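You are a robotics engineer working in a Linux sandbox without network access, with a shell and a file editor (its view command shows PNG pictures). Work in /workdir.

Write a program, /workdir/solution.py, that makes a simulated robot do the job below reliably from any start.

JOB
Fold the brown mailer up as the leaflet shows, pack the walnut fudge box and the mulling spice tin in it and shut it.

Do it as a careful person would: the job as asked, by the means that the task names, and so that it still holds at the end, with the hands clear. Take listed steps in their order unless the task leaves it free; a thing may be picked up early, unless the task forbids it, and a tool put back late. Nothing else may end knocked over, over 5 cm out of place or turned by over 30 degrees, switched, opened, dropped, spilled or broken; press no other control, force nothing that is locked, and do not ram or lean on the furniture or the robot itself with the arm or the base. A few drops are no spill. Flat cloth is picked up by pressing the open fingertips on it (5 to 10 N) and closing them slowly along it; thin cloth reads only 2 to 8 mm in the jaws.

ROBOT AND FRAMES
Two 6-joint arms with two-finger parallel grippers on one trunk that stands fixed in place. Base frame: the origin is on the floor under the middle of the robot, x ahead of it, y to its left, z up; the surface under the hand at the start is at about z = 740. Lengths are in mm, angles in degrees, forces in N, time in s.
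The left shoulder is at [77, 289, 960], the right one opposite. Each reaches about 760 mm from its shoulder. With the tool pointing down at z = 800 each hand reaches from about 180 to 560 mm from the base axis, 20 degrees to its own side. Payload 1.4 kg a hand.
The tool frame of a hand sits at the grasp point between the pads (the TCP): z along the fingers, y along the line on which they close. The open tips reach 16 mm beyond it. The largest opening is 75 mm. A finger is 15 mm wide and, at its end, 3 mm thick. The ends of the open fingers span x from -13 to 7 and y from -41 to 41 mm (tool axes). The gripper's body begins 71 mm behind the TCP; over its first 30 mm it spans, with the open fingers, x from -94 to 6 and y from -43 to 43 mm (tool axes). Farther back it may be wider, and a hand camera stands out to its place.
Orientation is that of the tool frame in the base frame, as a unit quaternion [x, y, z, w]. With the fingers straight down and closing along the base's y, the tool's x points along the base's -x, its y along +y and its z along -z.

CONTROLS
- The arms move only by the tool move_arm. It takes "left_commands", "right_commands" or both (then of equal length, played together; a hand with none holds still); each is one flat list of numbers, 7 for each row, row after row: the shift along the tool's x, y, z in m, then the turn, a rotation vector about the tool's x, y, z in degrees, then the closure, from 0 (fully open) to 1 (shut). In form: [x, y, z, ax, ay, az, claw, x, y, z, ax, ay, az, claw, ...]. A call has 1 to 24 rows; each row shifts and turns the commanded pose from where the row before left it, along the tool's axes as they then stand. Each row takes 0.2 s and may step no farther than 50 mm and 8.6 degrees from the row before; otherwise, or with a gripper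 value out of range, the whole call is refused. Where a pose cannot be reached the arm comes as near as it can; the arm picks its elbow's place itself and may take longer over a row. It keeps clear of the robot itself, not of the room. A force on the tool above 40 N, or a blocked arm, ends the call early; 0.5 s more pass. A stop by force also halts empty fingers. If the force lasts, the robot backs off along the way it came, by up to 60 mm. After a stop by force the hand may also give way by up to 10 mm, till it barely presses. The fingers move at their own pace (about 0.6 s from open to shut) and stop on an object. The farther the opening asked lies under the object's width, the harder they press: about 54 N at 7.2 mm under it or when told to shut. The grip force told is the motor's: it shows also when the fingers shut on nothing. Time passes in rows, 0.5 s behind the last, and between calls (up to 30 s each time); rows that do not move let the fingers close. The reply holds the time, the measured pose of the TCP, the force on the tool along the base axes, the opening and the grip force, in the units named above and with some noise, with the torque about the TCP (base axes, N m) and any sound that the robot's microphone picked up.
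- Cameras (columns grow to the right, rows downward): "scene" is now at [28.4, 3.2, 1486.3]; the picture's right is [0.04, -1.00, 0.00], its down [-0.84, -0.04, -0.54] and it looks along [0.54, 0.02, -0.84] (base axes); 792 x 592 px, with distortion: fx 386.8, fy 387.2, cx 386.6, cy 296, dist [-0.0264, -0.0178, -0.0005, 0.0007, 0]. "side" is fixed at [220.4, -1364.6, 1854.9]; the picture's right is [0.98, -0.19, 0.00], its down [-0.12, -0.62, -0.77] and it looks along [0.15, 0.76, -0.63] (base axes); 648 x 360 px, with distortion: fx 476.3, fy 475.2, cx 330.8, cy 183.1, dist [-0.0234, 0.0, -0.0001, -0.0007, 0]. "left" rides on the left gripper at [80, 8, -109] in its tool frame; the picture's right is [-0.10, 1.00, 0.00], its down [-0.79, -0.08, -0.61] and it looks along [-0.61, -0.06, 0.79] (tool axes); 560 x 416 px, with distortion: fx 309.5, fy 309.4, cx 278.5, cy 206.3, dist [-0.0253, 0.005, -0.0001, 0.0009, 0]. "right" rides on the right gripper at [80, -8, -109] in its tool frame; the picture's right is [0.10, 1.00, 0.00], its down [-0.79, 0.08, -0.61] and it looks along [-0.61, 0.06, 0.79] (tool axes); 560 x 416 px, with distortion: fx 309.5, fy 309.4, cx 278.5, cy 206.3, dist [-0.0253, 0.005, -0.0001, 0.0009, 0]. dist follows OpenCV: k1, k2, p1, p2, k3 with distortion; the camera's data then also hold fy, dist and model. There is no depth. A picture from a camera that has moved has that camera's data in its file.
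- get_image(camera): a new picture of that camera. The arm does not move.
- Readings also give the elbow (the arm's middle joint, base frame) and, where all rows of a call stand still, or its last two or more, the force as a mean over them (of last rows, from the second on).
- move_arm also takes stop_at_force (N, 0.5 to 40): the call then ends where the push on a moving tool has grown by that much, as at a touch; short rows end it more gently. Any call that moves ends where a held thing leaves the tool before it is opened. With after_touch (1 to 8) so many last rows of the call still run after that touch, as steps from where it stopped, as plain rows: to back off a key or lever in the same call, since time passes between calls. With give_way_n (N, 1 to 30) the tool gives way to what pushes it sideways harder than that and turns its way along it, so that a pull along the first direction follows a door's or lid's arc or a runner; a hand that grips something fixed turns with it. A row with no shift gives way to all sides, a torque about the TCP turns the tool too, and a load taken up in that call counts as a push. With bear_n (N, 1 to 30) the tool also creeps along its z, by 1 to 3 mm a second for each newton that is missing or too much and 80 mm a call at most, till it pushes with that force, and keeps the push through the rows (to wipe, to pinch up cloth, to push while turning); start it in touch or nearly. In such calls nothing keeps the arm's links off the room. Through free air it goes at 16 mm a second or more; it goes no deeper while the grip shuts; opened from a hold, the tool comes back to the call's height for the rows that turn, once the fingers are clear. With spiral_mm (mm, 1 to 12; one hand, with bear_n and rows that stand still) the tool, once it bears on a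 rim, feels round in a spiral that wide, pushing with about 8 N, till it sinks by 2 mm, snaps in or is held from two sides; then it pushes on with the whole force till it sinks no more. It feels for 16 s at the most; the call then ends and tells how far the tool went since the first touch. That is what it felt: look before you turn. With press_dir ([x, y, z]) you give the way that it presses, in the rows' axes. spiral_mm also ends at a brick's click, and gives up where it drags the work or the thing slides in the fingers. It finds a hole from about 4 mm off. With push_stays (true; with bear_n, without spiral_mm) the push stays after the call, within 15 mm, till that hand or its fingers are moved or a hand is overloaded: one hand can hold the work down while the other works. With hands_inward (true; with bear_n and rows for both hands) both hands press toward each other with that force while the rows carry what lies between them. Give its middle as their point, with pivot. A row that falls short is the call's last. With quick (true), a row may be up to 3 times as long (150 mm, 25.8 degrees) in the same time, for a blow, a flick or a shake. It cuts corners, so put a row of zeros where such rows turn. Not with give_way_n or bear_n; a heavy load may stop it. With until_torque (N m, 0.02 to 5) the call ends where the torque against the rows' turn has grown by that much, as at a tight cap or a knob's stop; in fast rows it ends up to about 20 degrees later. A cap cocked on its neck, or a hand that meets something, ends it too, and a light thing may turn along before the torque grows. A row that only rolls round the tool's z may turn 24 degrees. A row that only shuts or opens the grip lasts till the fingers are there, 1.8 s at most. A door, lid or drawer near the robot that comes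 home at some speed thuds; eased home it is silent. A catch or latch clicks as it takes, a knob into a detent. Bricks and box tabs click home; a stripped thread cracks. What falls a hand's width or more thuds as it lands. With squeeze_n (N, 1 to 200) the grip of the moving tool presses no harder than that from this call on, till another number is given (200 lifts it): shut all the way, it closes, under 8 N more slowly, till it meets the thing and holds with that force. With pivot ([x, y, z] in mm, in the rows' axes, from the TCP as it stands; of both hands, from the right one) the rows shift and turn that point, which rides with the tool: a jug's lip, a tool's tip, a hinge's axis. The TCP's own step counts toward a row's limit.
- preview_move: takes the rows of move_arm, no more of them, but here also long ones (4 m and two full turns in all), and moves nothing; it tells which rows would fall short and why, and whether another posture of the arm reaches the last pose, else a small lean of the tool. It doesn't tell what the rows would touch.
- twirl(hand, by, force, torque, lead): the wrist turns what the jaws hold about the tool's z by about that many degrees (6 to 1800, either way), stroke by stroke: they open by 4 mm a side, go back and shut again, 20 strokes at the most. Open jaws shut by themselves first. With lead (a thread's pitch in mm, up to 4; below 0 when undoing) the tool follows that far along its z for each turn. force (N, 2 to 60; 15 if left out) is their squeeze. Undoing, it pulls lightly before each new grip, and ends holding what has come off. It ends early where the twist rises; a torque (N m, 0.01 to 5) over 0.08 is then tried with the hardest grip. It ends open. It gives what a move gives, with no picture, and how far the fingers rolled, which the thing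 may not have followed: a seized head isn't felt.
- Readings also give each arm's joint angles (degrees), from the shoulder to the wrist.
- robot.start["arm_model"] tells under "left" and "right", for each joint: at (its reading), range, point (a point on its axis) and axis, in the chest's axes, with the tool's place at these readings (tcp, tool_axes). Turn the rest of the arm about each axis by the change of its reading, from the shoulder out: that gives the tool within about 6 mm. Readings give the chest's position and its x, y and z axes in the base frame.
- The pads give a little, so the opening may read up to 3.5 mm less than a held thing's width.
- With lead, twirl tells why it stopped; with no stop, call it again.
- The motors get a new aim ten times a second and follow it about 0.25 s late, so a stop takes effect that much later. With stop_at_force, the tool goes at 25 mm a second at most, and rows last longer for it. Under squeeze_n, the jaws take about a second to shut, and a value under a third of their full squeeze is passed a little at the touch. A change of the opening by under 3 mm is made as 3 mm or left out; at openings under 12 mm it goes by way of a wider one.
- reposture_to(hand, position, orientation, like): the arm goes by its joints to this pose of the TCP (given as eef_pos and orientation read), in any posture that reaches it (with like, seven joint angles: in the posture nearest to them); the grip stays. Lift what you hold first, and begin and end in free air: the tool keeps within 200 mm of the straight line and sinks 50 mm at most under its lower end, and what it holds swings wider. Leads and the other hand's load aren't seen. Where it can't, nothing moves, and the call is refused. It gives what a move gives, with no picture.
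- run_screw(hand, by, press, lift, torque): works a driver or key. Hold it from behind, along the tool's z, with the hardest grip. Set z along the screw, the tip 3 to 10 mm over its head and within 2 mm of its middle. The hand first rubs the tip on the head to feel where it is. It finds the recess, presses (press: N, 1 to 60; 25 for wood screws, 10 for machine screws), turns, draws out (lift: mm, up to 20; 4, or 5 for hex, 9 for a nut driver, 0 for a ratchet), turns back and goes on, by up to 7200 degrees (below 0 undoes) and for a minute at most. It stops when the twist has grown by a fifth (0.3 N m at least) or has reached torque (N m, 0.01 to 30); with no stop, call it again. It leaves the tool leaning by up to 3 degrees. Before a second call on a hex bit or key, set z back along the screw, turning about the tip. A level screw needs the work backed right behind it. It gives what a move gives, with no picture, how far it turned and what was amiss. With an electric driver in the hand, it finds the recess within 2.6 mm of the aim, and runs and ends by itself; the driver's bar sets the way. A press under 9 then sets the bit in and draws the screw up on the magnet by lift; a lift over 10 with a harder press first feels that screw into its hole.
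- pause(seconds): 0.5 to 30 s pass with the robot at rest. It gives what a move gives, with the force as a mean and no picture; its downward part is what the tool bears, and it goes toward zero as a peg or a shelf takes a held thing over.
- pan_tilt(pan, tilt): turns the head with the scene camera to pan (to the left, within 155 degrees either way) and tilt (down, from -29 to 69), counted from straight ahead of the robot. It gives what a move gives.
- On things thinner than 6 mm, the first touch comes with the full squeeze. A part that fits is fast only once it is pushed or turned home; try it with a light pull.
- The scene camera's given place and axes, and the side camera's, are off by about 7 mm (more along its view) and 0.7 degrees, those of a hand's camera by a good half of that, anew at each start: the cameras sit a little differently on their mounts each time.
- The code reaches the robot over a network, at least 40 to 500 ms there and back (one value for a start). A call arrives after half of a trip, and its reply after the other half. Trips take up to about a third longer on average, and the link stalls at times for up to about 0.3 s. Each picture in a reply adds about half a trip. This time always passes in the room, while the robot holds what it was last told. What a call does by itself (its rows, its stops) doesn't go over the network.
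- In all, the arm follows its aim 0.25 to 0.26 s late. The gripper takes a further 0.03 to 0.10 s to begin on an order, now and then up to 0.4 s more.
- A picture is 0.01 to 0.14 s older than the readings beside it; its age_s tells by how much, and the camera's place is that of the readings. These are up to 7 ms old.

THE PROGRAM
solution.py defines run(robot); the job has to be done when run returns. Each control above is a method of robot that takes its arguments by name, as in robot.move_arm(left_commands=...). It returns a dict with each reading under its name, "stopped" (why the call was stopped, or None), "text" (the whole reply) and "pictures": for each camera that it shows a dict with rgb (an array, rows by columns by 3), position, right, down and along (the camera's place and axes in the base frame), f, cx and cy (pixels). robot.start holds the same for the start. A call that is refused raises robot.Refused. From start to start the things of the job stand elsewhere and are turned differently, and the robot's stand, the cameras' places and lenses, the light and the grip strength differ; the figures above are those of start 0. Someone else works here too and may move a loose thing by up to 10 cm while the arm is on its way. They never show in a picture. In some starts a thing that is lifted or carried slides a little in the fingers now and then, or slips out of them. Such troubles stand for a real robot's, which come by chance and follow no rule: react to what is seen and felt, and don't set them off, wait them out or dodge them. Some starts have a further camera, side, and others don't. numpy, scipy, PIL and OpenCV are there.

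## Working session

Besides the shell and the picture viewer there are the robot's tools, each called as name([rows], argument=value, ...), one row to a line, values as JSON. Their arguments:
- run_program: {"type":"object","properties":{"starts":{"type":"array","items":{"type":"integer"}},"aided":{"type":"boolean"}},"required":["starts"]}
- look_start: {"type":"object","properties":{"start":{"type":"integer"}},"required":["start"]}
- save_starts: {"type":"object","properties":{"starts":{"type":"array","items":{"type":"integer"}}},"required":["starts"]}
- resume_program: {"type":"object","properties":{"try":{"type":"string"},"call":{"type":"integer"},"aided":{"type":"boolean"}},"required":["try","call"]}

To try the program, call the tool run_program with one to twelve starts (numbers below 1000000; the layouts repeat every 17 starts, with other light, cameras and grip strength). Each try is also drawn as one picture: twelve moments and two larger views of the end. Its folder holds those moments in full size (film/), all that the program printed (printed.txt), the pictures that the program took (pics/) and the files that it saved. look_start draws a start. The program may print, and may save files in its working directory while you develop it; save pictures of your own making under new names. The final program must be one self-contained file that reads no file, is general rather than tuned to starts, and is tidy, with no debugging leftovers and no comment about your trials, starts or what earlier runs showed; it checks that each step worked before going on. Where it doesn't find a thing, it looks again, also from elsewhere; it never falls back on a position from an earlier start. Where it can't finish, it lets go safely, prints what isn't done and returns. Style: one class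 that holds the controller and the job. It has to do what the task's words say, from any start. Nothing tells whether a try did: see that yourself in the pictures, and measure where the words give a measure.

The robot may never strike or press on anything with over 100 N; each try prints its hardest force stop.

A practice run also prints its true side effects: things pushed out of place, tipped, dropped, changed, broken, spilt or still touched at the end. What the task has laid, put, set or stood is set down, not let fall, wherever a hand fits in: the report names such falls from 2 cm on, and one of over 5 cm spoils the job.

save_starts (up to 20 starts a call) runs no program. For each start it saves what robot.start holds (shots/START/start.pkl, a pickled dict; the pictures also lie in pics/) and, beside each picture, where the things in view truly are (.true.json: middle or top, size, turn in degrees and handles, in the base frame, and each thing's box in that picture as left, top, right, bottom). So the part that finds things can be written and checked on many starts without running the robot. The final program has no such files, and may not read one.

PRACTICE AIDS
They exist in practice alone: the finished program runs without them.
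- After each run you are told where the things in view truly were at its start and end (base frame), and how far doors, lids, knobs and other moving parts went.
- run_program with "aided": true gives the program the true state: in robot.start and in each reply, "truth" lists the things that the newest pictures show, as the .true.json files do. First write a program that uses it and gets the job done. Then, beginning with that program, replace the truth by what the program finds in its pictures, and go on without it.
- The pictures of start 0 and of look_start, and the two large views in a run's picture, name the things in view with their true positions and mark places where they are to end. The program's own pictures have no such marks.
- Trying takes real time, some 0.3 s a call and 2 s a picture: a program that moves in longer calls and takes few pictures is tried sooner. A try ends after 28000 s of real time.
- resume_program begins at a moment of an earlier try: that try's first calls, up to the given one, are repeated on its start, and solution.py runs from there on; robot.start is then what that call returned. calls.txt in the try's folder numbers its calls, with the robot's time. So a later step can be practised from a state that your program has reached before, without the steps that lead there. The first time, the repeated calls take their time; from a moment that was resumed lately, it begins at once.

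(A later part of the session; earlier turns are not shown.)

resume_program(try="050_start4", call=72, aided=true)

```text
start 4: the program ran to its end; ended at 203 s after 27 calls; force stops 0; side effects: gift box left back ear is still touched; gift box right side is still touched; gift box left side is still touched; picture: runs/051_start4/film.png
truly, at the start (base frame, mm): brown mailer middle [272.0, -24.0, 741.0], turned -107.0 degrees; walnut fudge box middle [328.0, 281.0, 750.0], turned -102.0 degrees; brown mailer inside top [276.0, -25.0, 743.0], turned -107.0 degrees; mulling spice tin middle [344.0, -349.0, 749.0], turned -73.0 degrees; brown mailer left outer wall middle [309.0, 101.0, 741.0], turned to -0.0 degrees (shut 90.0, open 0.0); brown mailer left wall top middle [319.0, 134.0, 741.0], turned to 0.0 degrees (shut 90.0, open 0.0); brown mailer left inner wall middle [329.0, 167.0, 741.0], turned to 0.0 degrees (shut 90.0, open 0.0); brown mailer left back ear middle [392.0, 67.0, 741.0], turned to 0.0 degrees (shut 90.0, open 0.0); brown mailer left front ear middle [221.0, 118.0, 741.0], turned to -0.0 degrees (shut 90.0, open 0.0); brown mailer back wall middle [359.0, -49.0, 741.0], turned to -0.0 degrees (shut 90.0, open 0.0); brown mailer front wall middle [186.0, 2.0, 741.0], turned to 0.0 degrees (shut 90.0, open 0.0); brown mailer right back ear middle [324.0, -165.0, 741.0], turned to 0.0 degrees (shut 90.0, open 0.0); brown mailer right outer wall middle [236.0, -148.0, 741.0], turned to -0.0 degrees (shut 90.0, open 0.0); brown mailer left lid wing middle [477.0, 31.0, 741.0], turned to 0.0 degrees (shut 90.0, open 0.0); brown mailer right wall top middle [226.0, -182.0, 741.0], turned to 0.0 degrees (shut 90.0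, open 0.0); brown mailer right inner wall middle [216.0, -215.0, 741.0], turned to 0.0 degrees (shut 90.0, open 0.0)
truly, at the end (base frame, mm): brown mailer middle [349.0, 0.0, 742.0], turned -89.0 degrees; walnut fudge box middle [359.0, 391.0, 750.0], turned 1.0 degrees; brown mailer inside top [353.0, 0.0, 743.0], turned -89.0 degrees; mulling spice tin middle [365.0, -389.0, 749.0], turned 0.0 degrees; brown mailer left back ear middle [431.0, 122.0, 758.0], turned to 9.1 degrees (shut 90.0, open 0.0); brown mailer right back ear middle [436.0, -120.0, 755.0], turned to -0.5 degrees (shut 90.0, open 0.0); brown mailer right outer wall middle [350.0, -130.0, 741.0], turned to -0.0 degrees (shut 90.0, open 0.0); brown mailer left outer wall middle [347.0, 130.0, 741.0], turned to -0.0 degrees (shut 90.0, open 0.0); brown mailer right wall top middle [351.0, -165.0, 741.0], turned to 0.2 degrees (shut 90.0, open 0.0); brown mailer left wall top middle [346.0, 165.0, 742.0], turned to 0.3 degrees (shut 90.0, open 0.0); brown mailer left lid wing middle [515.0, 113.0, 795.0], turned to 0.0 degrees (shut 90.0, open 0.0); brown mailer right lid wing middle [518.0, -108.0, 795.0], turned to 0.1 degrees (shut 90.0, open 0.0); brown mailer right inner wall middle [351.0, -199.0, 742.0], turned to 0.0 degrees (shut 90.0, open 0.0); brown mailer left inner wall middle [346.0, 199.0, 742.0], turned to -0.0 degrees (shut 90.0, open 0.0); brown mailer back wall middle [436.0, 1.0, 755.0], turned to 26.0 degrees (shut 90.0, open 0.0); brown mailer lid middle [516.0, 2.0, 794.0], turned to -0.1 degrees (shut 90.0, open 0.0)
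truly, parts that move: brown mailer left outer wall turns from 90 (shut) to 0 (open) degrees: -0 at the start, -0 to 0.5 on the way, -0 at the end; brown mailer left wall top turns from 90 (shut) to 0 (open) degrees: 0 at the start, 0 to 0.3 on the way, 0.3 at the end; brown mailer left inner wall turns from 90 (shut) to 0 (open) degrees: 0 at the start, 0 to 0 on the way, -0 at the end; brown mailer left back ear turns from 90 (shut) to 0 (open) degrees: 0 at the start, 0 to 9.2 on the way, 9.1 at the end; brown mailer left front ear turns from 90 (shut) to 0 (open) degrees: -0 at the start, -0 to 0.2 on the way, 0.2 at the end; brown mailer back wall turns from 90 (shut) to 0 (open) degrees: -0 at the start, -0 to 26.1 on the way, 26 at the end; brown mailer front wall turns from 90 (shut) to 0 (open) degrees: 0 at the start, 0 to 0 on the way, 0 at the end; brown mailer right back ear turns from 90 (shut) to 0 (open) degrees: 0 at the start, -0.5 to 6.6 on the way, -0.5 at the end
parked [([359.0, 391.0, 750.0], 1.0, 0), ([365.0, -389.0, 749.0], 0.0, 0)]
86 drag l tip [-73.4 165.9   1.2] err [-39.7  -2.6   1.2] rot [-2.   9.1  1.8] F [-9.4 -1.1 14.9] w 0.0 g 45.5
86 drag r tip [151.7 -90.6   0.5] err [-11.5 -11.8   0.5] rot [-2.8  2.5  0.4] F [-6.4 -3.8  5.7] w 0.0 g 17.4
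86  box [315.0, -2.0, 742.0] -90.0 0 
91 dragged (bw~[1, 1]) box [348.0, 1.0, 742.0] -90.0 0 rbe=1
== std: call 92 t=189.2 cpu=2
94 above box [348.0, 1.0, 742.0] -90.0 0 rbe=1
     l [123.2,118.4,6.1]/[46.0,118.1,10.2] F[0,0,1] w75 g0 r [47.0,-118.3,10.4]/[124.4,-118.4,6.1] F[-1,-1,0] w75 g0
95 down box [348.0, 1.0, 742.0] -90.0 0 rbe=1
     l [124.9,119.0,-0.6]/[48.4,120.4,3.6] F[-5,3,28] w74 g0 r [49.3,-120.1,3.7]/[125.8,-118.7,-0.7] F[-6,-3,29] w74 g0
96 closed box [350.0, 1.0, 742.0] -90.0 0 rbe=1
     l [117.4,119.2,-0.1]/[50.8,119.9,2.3] F[3,2,26] w64 g10 r [53.3,-118.2,2.6]/[117.6,-118.0,0.4] F[1,-2,24] w62 g13
97 5 box [350.0, 1.0, 742.0] -90.0 0 bw=8 lbe=2 rbe=3
     l [119.1,118.1,11.0]/[53.2,118.7,3.4] F[2,3,23] w64 g8 r [53.9,-117.9,2.7]/[117.6,-117.7,9.6] F[0,-3,24] w62 g10
98 16 box [350.0, 1.0, 742.0] -90.0 0 bw=19 lbe=6 rbe=7
     l [114.8,118.4,23.2]/[52.0,119.0,3.6] F[-1,4,25] w63 g5 r [55.3,-117.8,4.0]/[115.8,-117.5,22.9] F[0,-3,22] w61 g8
99 28 box [349.0, 0.0, 742.0] -89.0 0 bw=26 lbe=9 rbe=-0
     l [111.3,117.5,34.2]/[61.8,118.3,6.2] F[2,0,8] w54 g6 r [56.5,-117.5,4.8]/[100.0,-117.9,27.6] F[-4,-2,16] w47 g0
```

```bash
cd /workdir && ls . src dev runs | head -150
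```

```text
.:
dev
pics
runs
shots
solution.py
src
start0
tmp

dev:
a1.py
a2.py
a3.py
a4.py
a5.py
a6.py
a7.py
a8.py
a9.py
e10.py
e11.py
e12.py
e13.py
e14.py
e15.py
e16.py
e17.py
e18.py
e19.py
e2.py
e20.py
e21.py
e22.py
e23.py
e24.py
e25.py
e26.py
e27.py
e3.py
e4.py
e5.py
e6.py
e7.py
e8.py
e9.py
fake.py
fit.py
geo.py
harness.py
job.py
lib.py
mk.sh
sheet.py
t1.py
t10.py
t2.py
t3.py
t4.py
t5.py
t6.py
t7.py
t8.py
t9.py
vis.py

runs:
002_start9
003_start9
004_start9
005_start9
006_start9
007_start9
008_start9
009_start9
010_start9
011_start9
012_start9
013_start0
013_start8
014_start9
015_start9
016_start9
017_start9
018_start9
019_start9
020_start9
021_start9
022_start9
023_start9
024_start9
025_start9
026_start9
027_start9
028_start9
029_start9
030_start9
031_start9
032_start9
033_start9
034_start9
035_start9
036_start9
037_start9
038_start9
039_start9
040_start9
041_start9
042_start9
043_start9
044_start9
045_start9
046_start9
047_start9
048_start9
049_start0
049_start14
049_start8
050_start14
050_start4
050_start8
051_start4

src:
0_head.py
1_arm.py
2_see.py
3_cal.py
4_things.py
5_fold.py
6_sides.py
```

```bash
cd /workdir && cat src/0_head.py src/1_arm.py
```

```text
"""Fold a one-piece mailer with two arms, pack two things in it and shut it.

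Lengths are in mm and angles in degrees. The mailer's frame has its origin on the table under
the middle of its floor, with u toward the lid, v to the left and z up.
"""
import re
from collections import namedtuple

import cv2
import numpy as np
from scipy.ndimage import gaussian_filter, map_coordinates
from scipy.optimize import least_squares
from scipy.spatial.transform import Rotation

LEFT, RIGHT = 1, -1
NAME = {LEFT: 'left', RIGHT: 'right'}
TABLE = 740.0
CARD = 3.0

# The arms: the joints that move, their stiffness (N m/rad), flex (deg/N m) and play (deg).
JOINTS = [0, 1, 3, 4, 5, 6]
STIFFNESS = np.array([350, 420, 300, 18, 17, 15.])
FLEX = np.array([0, .02, .08, .2, .1, .06])
PLAY = np.array([0, 0, 0, .14, .1, .1])
STRAIGHT = 24.0  # the elbow's angle is kept above this, well short of a stretched arm
OPEN = 75.0
TIP = np.array([0, 0, 16.])
# A finger's cross sections in the tool's frame: z, least x, greatest x, thickness.
FINGER = np.array([(-50, -90, 6, 28), (-35, -50, 6, 18), (-20, -35, 6, 10), (0, -15, 6, 5), (16, -2, 5.5, 2.5)])
# The hand's outermost points in the tool's frame: open fingertips, body and camera.
HULL = np.array([(x, y * side, z) for x, y, z in ((0, 41, 16), (6, 52, -66), (-94, 52, -52), (91, 19, -98))
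                 for side in (1, -1)], float)
# What is calibrated for each arm, with its spread: joint zeros, the base's shift and tilt,
# the camera's shift and turn on its mount, and a common scale.
SPREAD = np.array([4] * 6 + [15] * 3 + [.3] * 2 + [4, 4, 6] + [.5] * 3 + [.003])
TYPICAL = np.array([0] * 9 + [-.1, -.8] + [0] * 6 + [.005])

# The left half of the flat blank's outline, from the front wall round to the tuck flap.
OUTLINE = [(-110.5, 0), (-112, 5), (-116, 9), (-121.5, 10.5), (-121.5, 95), (-118, 95), (-118, 124),
           (-103.5, 148.3), (-66, 148.3), (-62, 144.5), (-62, 95), (-59.5, 98), (-59.5, 161), (-56, 161),
           (-56, 168), (-54.5, 227), (54.5, 227), (56, 168), (56, 161), (59.5, 161), (59.5, 98), (62, 95),
           (62, 144.5), (66, 148.3), (103.5, 148.3), (118, 124), (118, 95), (121.5, 95), (124, 87),
           (127, 98), (133, 108.5), (143, 120), (156, 131), (172, 140), (212, 140), (228, 87), (236, 87),
           (236, 82), (277, 82), (287, 77), (291.5, 67), (291.5, 0)]

# The panels of the left half as they lie flat: parent, a point of the crease, its axis, corners.
PANELS = {
    'floor': (None, None, None, [(-59, 98), (59, 98)]),
    'front': ('floor', (-59, 0), (0, 1), [(-121.5, 95), (-59, 95)]),
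    'back': ('floor', (59, 0), (0, -1), [(59, 95), (121.5, 95)]),
    'lid': ('back', (122, 0), (0, -1), [(122, 87), (236, 87)]),
    'tuck': ('lid', (236, 0), (0, -1), [(236, 82), (277, 82), (287, 77), (291.5, 67)]),
    'front ear': ('front', (0, 95), (1, 0), [(-118, 95), (-118, 124), (-103.5, 148.3), (-62, 148.3), (-62, 95)]),
    'back ear': ('back', (0, 95), (1, 0), [(62, 95), (62, 148.3), (103.5, 148.3), (118, 124), (118, 95)]),
    'outer': ('floor', (0, 98.2), (1, 0), [(-59.5, 98), (-59.5, 161), (59.5, 161), (59.5, 98)]),
    'top': ('outer', (0, 161.3), (1, 0), [(-56, 161.3), (-56, 168.6), (56, 168.6), (56, 161.3)]),
    'inner': ('top', (0, 168.6), (1, 0), [(-56, 168.6), (-54.5, 227), (54.5, 227), (56, 168.6)]),
    'wing': ('lid', (0, 87), (1, 0), [(124, 87), (127, 98), (133, 108.5), (143, 120), (156, 131), (172, 140),
                                      (212, 140), (228, 87)]),
}
WHOLE = ('floor', 'front', 'back', 'lid', 'tuck')

# The things to pack, each with the hand that is nearer to it: name, length, width, height.
Thing = namedtuple('Thing', 'name length width height')
THINGS = {LEFT: Thing('walnut fudge box', 110, 52, 20), RIGHT: Thing('mulling spice tin', 85, 50, 18)}

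# A waypoint of a hand: its true pose, the jaws' opening, and the force that it is to bear.
Key = namedtuple('Key', 'pose width force', defaults=(None, (0, 0, 0)))


class Stuck(Exception):
    """A step that cannot be done or did not work."""


def unit(v):
    return np.asarray(v, float) / np.linalg.norm(v)


def turn(vector):
    """The rotation matrix of a rotation vector given in degrees."""
    return cv2.Rodrigues(np.radians(np.asarray(vector, float)))[0]


def turn_of(matrix):
    """The rotation vector, in degrees, of a rotation matrix."""
    if np.trace(matrix) < 2.99:
        return np.degrees(cv2.Rodrigues(np.ascontiguousarray(matrix))[0].ravel())
    return np.degrees((matrix - matrix.T)[[2, 0, 1], [1, 2, 0]] / 2)


def rx(angle):
    return turn([angle, 0, 0])


def ry(angle):
    return turn([0, angle, 0])


def rz(angle):
    return turn([0, 0, angle])


def pose(point, axes=np.eye(3)):
    matrix = np.eye(4)
    matrix[:3, :3], matrix[:3, 3] = axes, point
    return matrix


def inverse(matrix):
    return pose(-matrix[:3, :3].T @ matrix[:3, 3], matrix[:3, :3].T)


def place(matrix, points):
    return np.asarray(points, float) @ matrix[:3, :3].T + matrix[:3, 3]


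def twist(six):
    """The pose of a shift and a rotation vector."""
    return pose(six[:3], turn(six[3:]))


def twist_of(matrix):
    return np.r_[matrix[:3, 3], turn_of(matrix[:3, :3])]


def nearest_rotation(matrix):
    u, _, vt = np.linalg.svd(matrix)
    return u @ vt


def wrench(force, lever=(0, 0, 0)):
    """A force (N) with its moment (N mm) about the middle of the fingertips."""
    return np.asarray(force, float) if len(force) == 6 else np.r_[force, np.cross(lever, force)]


def raised(matrix, height):
    return pose([0, 0, height]) @ matrix


def panel_frames(folds):
    """For each (panel, side) the pose that takes its flat corners to where the folds put them."""
    frames = {('floor', 0): np.eye(4)}
    for name, (parent, point, axis, _) in list(PANELS.items())[1:]:
        for side in (0,) if name in WHOLE else (LEFT, RIGHT):
            crease = np.array([point[0], point[1] * side, CARD / 2])
            spin = turn(np.array([axis[0] * side, axis[1], 0]) * folds.get((name, side), 0))
            frames[name, side] = frames[parent, 0 if parent in WHOLE else side] @ pose(crease - spin @ crease, spin)
    return frames


def panel_corners(name, side):
    corners = np.array(PANELS[name][3], float)
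    return corners * [1, side] if side else np.vstack([corners, corners[::-1] * [1, -1]])


def finger_surface(width):
    """Points on both fingers, in the tool's frame."""
    z = np.arange(-40., 16.5)
    low, high, thick = (np.interp(z, FINGER[:, 0], FINGER[:, k]) for k in (1, 2, 3))
    return np.vstack([np.c_[low + share * (high - low), side * (width / 2 + out * thick), z]
                      for share in (0, .5, 1) for out in (0, 1) for side in (1, -1)])


def within(corners, points):
    """Which points lie inside a convex polygon."""
    edges, offsets = np.roll(corners, -1, 0) - corners, points[:, None, :2] - corners
    sides = edges[:, 0] * offsets[..., 1] - edges[:, 1] * offsets[..., 0]
    return (sides >= 0).all(1) | (sides <= 0).all(1)


DOWN = np.diag([-1., 1, -1])


class MailerJob:
    """The controller of the two arms and the job that they do."""

    def __init__(self, robot):
        self.robot = robot
        self.reply = robot.start
        self.model, self.mount, self.error = {}, {}, {}
        self.command, self.key, self.joints, self.trim = {}, {}, {}, {}
        chest = np.array([0, 0, robot.start['chest position'][2]])
        for hand, name in NAME.items():
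            arm = robot.start['arm_model'][name]
            self.model[hand] = dict(
                at=np.array(arm['at'], float)[JOINTS], range=np.array(arm['range'], float)[JOINTS],
                point=np.array(arm['point'], float)[JOINTS] + chest,
                axis=[unit(arm['axis'][j]) for j in JOINTS],
                tool=pose(arm['tcp'] + chest, nearest_rotation(np.array(arm['tool_axes']).T)))
            self.mount[hand] = inverse(self.reading(hand)) @ self.given_pose(robot.start['pictures'][name])
            self.error[hand] = TYPICAL.copy()
            self.rebase(hand)
        self.scene_fix = np.eye(4)
        self.box, self.things, self.folds = None, {}, {}
        self.heard, self.slipped = '', False

    # ---------------------------------------------------------------- kinematics

    def chain(self, hand, q):
        """The tool's pose as the motors would read it, with the joints' places and axes."""
        arm, matrix, points, axes = self.model[hand], np.eye(4), [], []
        for point, axis, angle in zip(arm['point'], arm['axis'], q - arm['at']):
            points.append(place(matrix, point))
            axes.append(matrix[:3, :3] @ axis)
            spin = turn(axis * angle)
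            matrix = matrix @ pose(point - spin @ point, spin)
        return matrix @ arm['tool'], np.array(points), np.array(axes)

    def torques(self, hand, q, force):
        """The joints' torques (N m) from the arm's weight and from a force on the fingertips."""
        tool, points, axes = self.chain(hand, q)
        middles = [*(points[1:4] + points[2:5]) / 2, points[5], place(tool, [-35, 0, -95])]
        weights = -9.81 * np.array([0, 1.2, 1., .45, .35, .75])
        beyond = np.cumsum(weights[::-1])[::-1]
        moments = np.cumsum((np.vstack([points[0], middles]) * weights[:, None])[::-1], 0)[::-1]
        levers = moments - points * beyond[:, None]
        weight = axes[:, 0] * levers[:, 1] - axes[:, 1] * levers[:, 0]
        load = wrench(force)
        return weight / 1000, (np.cross(axes, place(tool, TIP) - points) @ load[:3] + axes @ load[3:]) / 1000

    def sag(self, hand, q, force=(0, 0, 0)):
        """How far the links lie from the motors' angles under their load."""
        torque = sum(self.torques(hand, q, force))
        return FLEX * torque + PLAY * np.tanh(torque / .05)

    def base(self, hand, error):
        shoulder = self.model[hand]['point'][1] * [0, 0, 1]
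        return pose(shoulder + error[6:9], turn([*error[9:11], 0])) @ pose(-shoulder)

    def true_pose(self, hand, q, force=(0, 0, 0)):
        error = self.error[hand]
        return self.base(hand, error) @ self.chain(hand, q + error[:6] + self.sag(hand, q, force))[0]

    def solve(self, hand, goal, q):
        """The joint angles near q at which the motors read the goal, and how far they miss it."""
        weight, limits = np.array([1, 1, 1, 3.5, 3.5, 3.5]), self.model[hand]['range']
        for _ in range(60):
            tool, points, axes = self.chain(hand, q)
            miss = np.r_[goal[:3, 3] - tool[:3, 3], turn_of(goal[:3, :3] @ tool[:3, :3].T)] * weight
            if np.linalg.norm(miss) < .03:
                break
            jacobian = np.vstack([np.radians(np.cross(axes, tool[:3, 3] - points)).T, axes.T]) * weight[:, None]
            step = np.linalg.solve(jacobian.T @ jacobian + .008 * np.eye(6), jacobian.T @ miss)
            q = np.clip(q + step * min(1, 20 / np.abs(step).max()), limits[:, 0] - 12, limits[:, 1] + 12)
        return q, np.linalg.norm(miss)

    def motors_for(self, hand, goal, q=None, force=(0, 0, 0)):
        """The motor angles that truly bring the tool to the goal, and their least room to a limit."""
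        error, limits = self.error[hand], self.model[hand]['range']
        q = np.array([20, 30, 90, 50, 90, 0.]) if q is None else q
        links, miss = self.solve(hand, inverse(self.base(hand, error)) @ goal, q + error[:6])
        q = links - error[:6]
        q = q - self.sag(hand, q, force)
        room = min((q - limits[:, 0]).min(), (limits[:, 1] - q).min(), q[2] - STRAIGHT)
        return q, room if miss < .5 else -99

    def reaches(self, hand, goals, room):
        return all(self.motors_for(hand, goal)[1] > room for goal in goals)

    def reading(self, hand):
        name = NAME[hand]
        return pose(self.reply[name + '_eef_pos'], Rotation.from_quat(self.reply[name + '_orientation']).as_matrix())

    def motors(self, hand):
        return self.solve(hand, self.reading(hand), np.array(self.reply[NAME[hand] + '_joint angles'])[JOINTS])[0]

    def where(self, hand):
        """Where the tool truly is."""
        return self.true_pose(hand, self.motors(hand), self.key[hand].force)

    def felt(self, hand):
        return np.array(self.reply[NAME[hand] + '_ft_force'])

    def opening(self, hand):
        return self.reply[NAME[hand] + '_width']

    # ---------------------------------------------------------------- motion

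    def rebase(self, hand):
        """Go on from where the hand has got to."""
        self.command[hand], self.joints[hand], self.trim[hand] = self.reading(hand), self.motors(hand), np.zeros(6)
        width = self.key[hand].width if hand in self.key else self.opening(hand)
        self.key[hand] = Key(self.true_pose(hand, self.joints[hand]), width)

    def play(self, rows, **options):
        """Send each hand through its rows, each a waypoint with the motor angles that reach it.

        Card that slips from between the jaws does not end the move, but is noted in self.slipped."""
        count, done, self.slipped = max(map(len, rows.values())), 0, False
        while done < count:
            commands = {}
            for hand, path in rows.items():
                numbers = []
                for key, q in (path + path[-1:] * count)[done:min(done + 24, count)]:
                    give = np.degrees(self.torques(hand, q, key.force)[1] / STIFFNESS)
                    limits = self.model[hand]['range']
                    aim = self.chain(hand, np.clip(q - give + self.trim[hand], limits[:, 0] + .3, limits[:, 1] - .3))[0]
                    step = twist_of(inverse(self.command[hand]) @ aim)
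                    step /= max(1, np.linalg.norm(step[:3]) / 49, np.linalg.norm(step[3:]) / 8.4)
                    numbers += [*step[:3] / 1000, *step[3:], np.clip(1 - key.width / OPEN, 0, 1)]
                    self.command[hand], self.key[hand], self.joints[hand] = self.command[hand] @ twist(step), key, q
                commands[NAME[hand] + '_commands'] = [float(number) for number in numbers]
            self.reply = self.robot.move_arm(**commands, **options)
            text = self.reply['text']
            self.heard += ''.join(re.findall(r'heard: (.*)', text))
            if 'left the tool' in text:
                self.slipped, done = True, done + int(re.search(r'in row (\d+)', text)[1])
                count = max(count, done + 3)
                rows = {hand: rows.get(hand, [(self.key[hand], self.joints[hand])]) for hand in NAME}
                self.command = {hand: self.reading(hand) for hand in NAME}
            elif self.reply['stopped'] or 'out of reach' in text:
                for hand in NAME if self.reply['stopped'] else rows:
                    self.rebase(hand)
                raise Stuck(f"a move was cut short ({self.reply['stopped'] or 'out of reach'})")
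            else:
                done += 24

    def rows(self, hand, keys, step, by_joints):
        """Cut the way through the waypoints into rows of about the given length."""
        path, last, q = [], self.key[hand], self.joints[hand]
        for key in keys if isinstance(keys, list) else [keys]:
            key = key if isinstance(key, Key) else Key(key)
            key = key._replace(width=last.width if key.width is None else key.width, force=wrench(key.force))
            start, (end, room) = q, self.motors_for(hand, key.pose, q, key.force)
            if room < 0 and by_joints:
                end, room = self.motors_for(hand, key.pose, None, key.force)
            if room < 0:
                raise Stuck(f'the {NAME[hand]} hand cannot reach {np.round(key.pose[:3, 3])} {np.round(end)}')
            ends = place(last.pose, TIP), place(key.pose, TIP)
            lowest = min(place(at, HULL)[:, 2].min() for at in (last.pose, key.pose)) - 8
            spin = turn_of(last.pose[:3, :3].T @ key.pose[:3, :3])
            needs = [np.linalg.norm(ends[1] - ends[0]) / step, np.linalg.norm(spin) / min(6, step * .7),
                     np.abs(end - start).max() / 5 * by_joints, np.linalg.norm((key.force - wrench(last.force))[:3]) / 8, 1]
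            for share in np.linspace(0, 1, int(np.ceil(max(needs) - 1e-6)) + 1)[1:]:
                force = (1 - share) * wrench(last.force) + share * key.force
                if by_joints:
                    q = start + share * (end - start)
                    while place(self.true_pose(hand, q), HULL)[:, 2].min() < lowest:
                        q[1] -= .5
                    goal = self.true_pose(hand, q)
                else:
                    axes = last.pose[:3, :3] @ turn(spin * share)
                    goal = pose(ends[0] + share * (ends[1] - ends[0]) - axes @ TIP, axes)
                q, room = self.motors_for(hand, goal, q, force)
                if room < 0:
                    raise Stuck(f'the {NAME[hand]} hand cannot reach {np.round(goal[:3, 3])} {np.round(q)}')
                path.append((Key(goal, last.width + share * (key.width - last.width), force), q))
            last = key
        return path

    def move(self, ways, step=8, by_joints=False, **options):
        """Move the hands through their waypoints, in straight lines unless by_joints is set."""
        self.play({hand: self.rows(hand, keys, step, by_joints) for hand, keys in ways.items()}, **options)

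    def travel(self, ways):
        for hand in ways:
            self.trim[hand] = np.zeros(6)
        self.move(ways, 35, by_joints=True)

    def hold(self, hands, rows=2, width=None, **options):
        """Stand still for some rows, with the jaws going to the given opening."""
        keys = {hand: self.key[hand] if width is None else self.key[hand]._replace(width=width) for hand in hands}
        self.play({hand: [(key, self.joints[hand])] * rows for hand, key in keys.items()}, **options)

    def settle(self, hands):
        """Make up for what the joints trail their command by."""
        for hand in hands:
            self.trim[hand] = np.clip(self.trim[hand] + self.joints[hand] - self.motors(hand), -3, 3)
        self.hold(hands, 1)

    def park(self, hands=(LEFT, RIGHT), width=None):
        self.travel({hand: Key(pose([280, 430 * hand, 960], DOWN), width) for hand in hands})

    def spot(self, side, point, axes=DOWN, tip=TIP):
        """The tool's pose with its tip at a point of the mailer, given for the left side."""
        mirror = np.diag([1., side, 1])
        axes = mirror @ axes @ mirror
        return self.box @ pose(mirror @ point - axes @ (mirror @ tip), axes)

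    def against(self, side, panel, folds, point, axes, away, gap=0., force=0., width=0.):
        """The waypoint at which the fingers, drawn from a point in the direction away, just touch a panel's outside.

        The panel, the folds, the point and the directions are given for the left side."""
        key = (panel, 0 if panel in WHOLE else LEFT)
        frame = panel_frames({(name, 0 if name in WHOLE else LEFT): angle for name, angle in folds.items()})[key]
        surface = place(inverse(frame) @ pose(point - axes @ TIP, axes), finger_surface(width))
        way, shift = frame[:3, :3].T @ unit(away), 60.
        while shift > -60:
            moved = surface + way * shift
            if (moved[within(panel_corners(*key), moved), 2] > 0).any():
                break
            shift -= .25 if shift < 20 else 1
        goal = self.spot(side, point + unit(away) * (shift + gap), axes)
        return Key(goal, width, self.box[:3, :3] @ (unit(away) * [1, side, 1]) * force)
```

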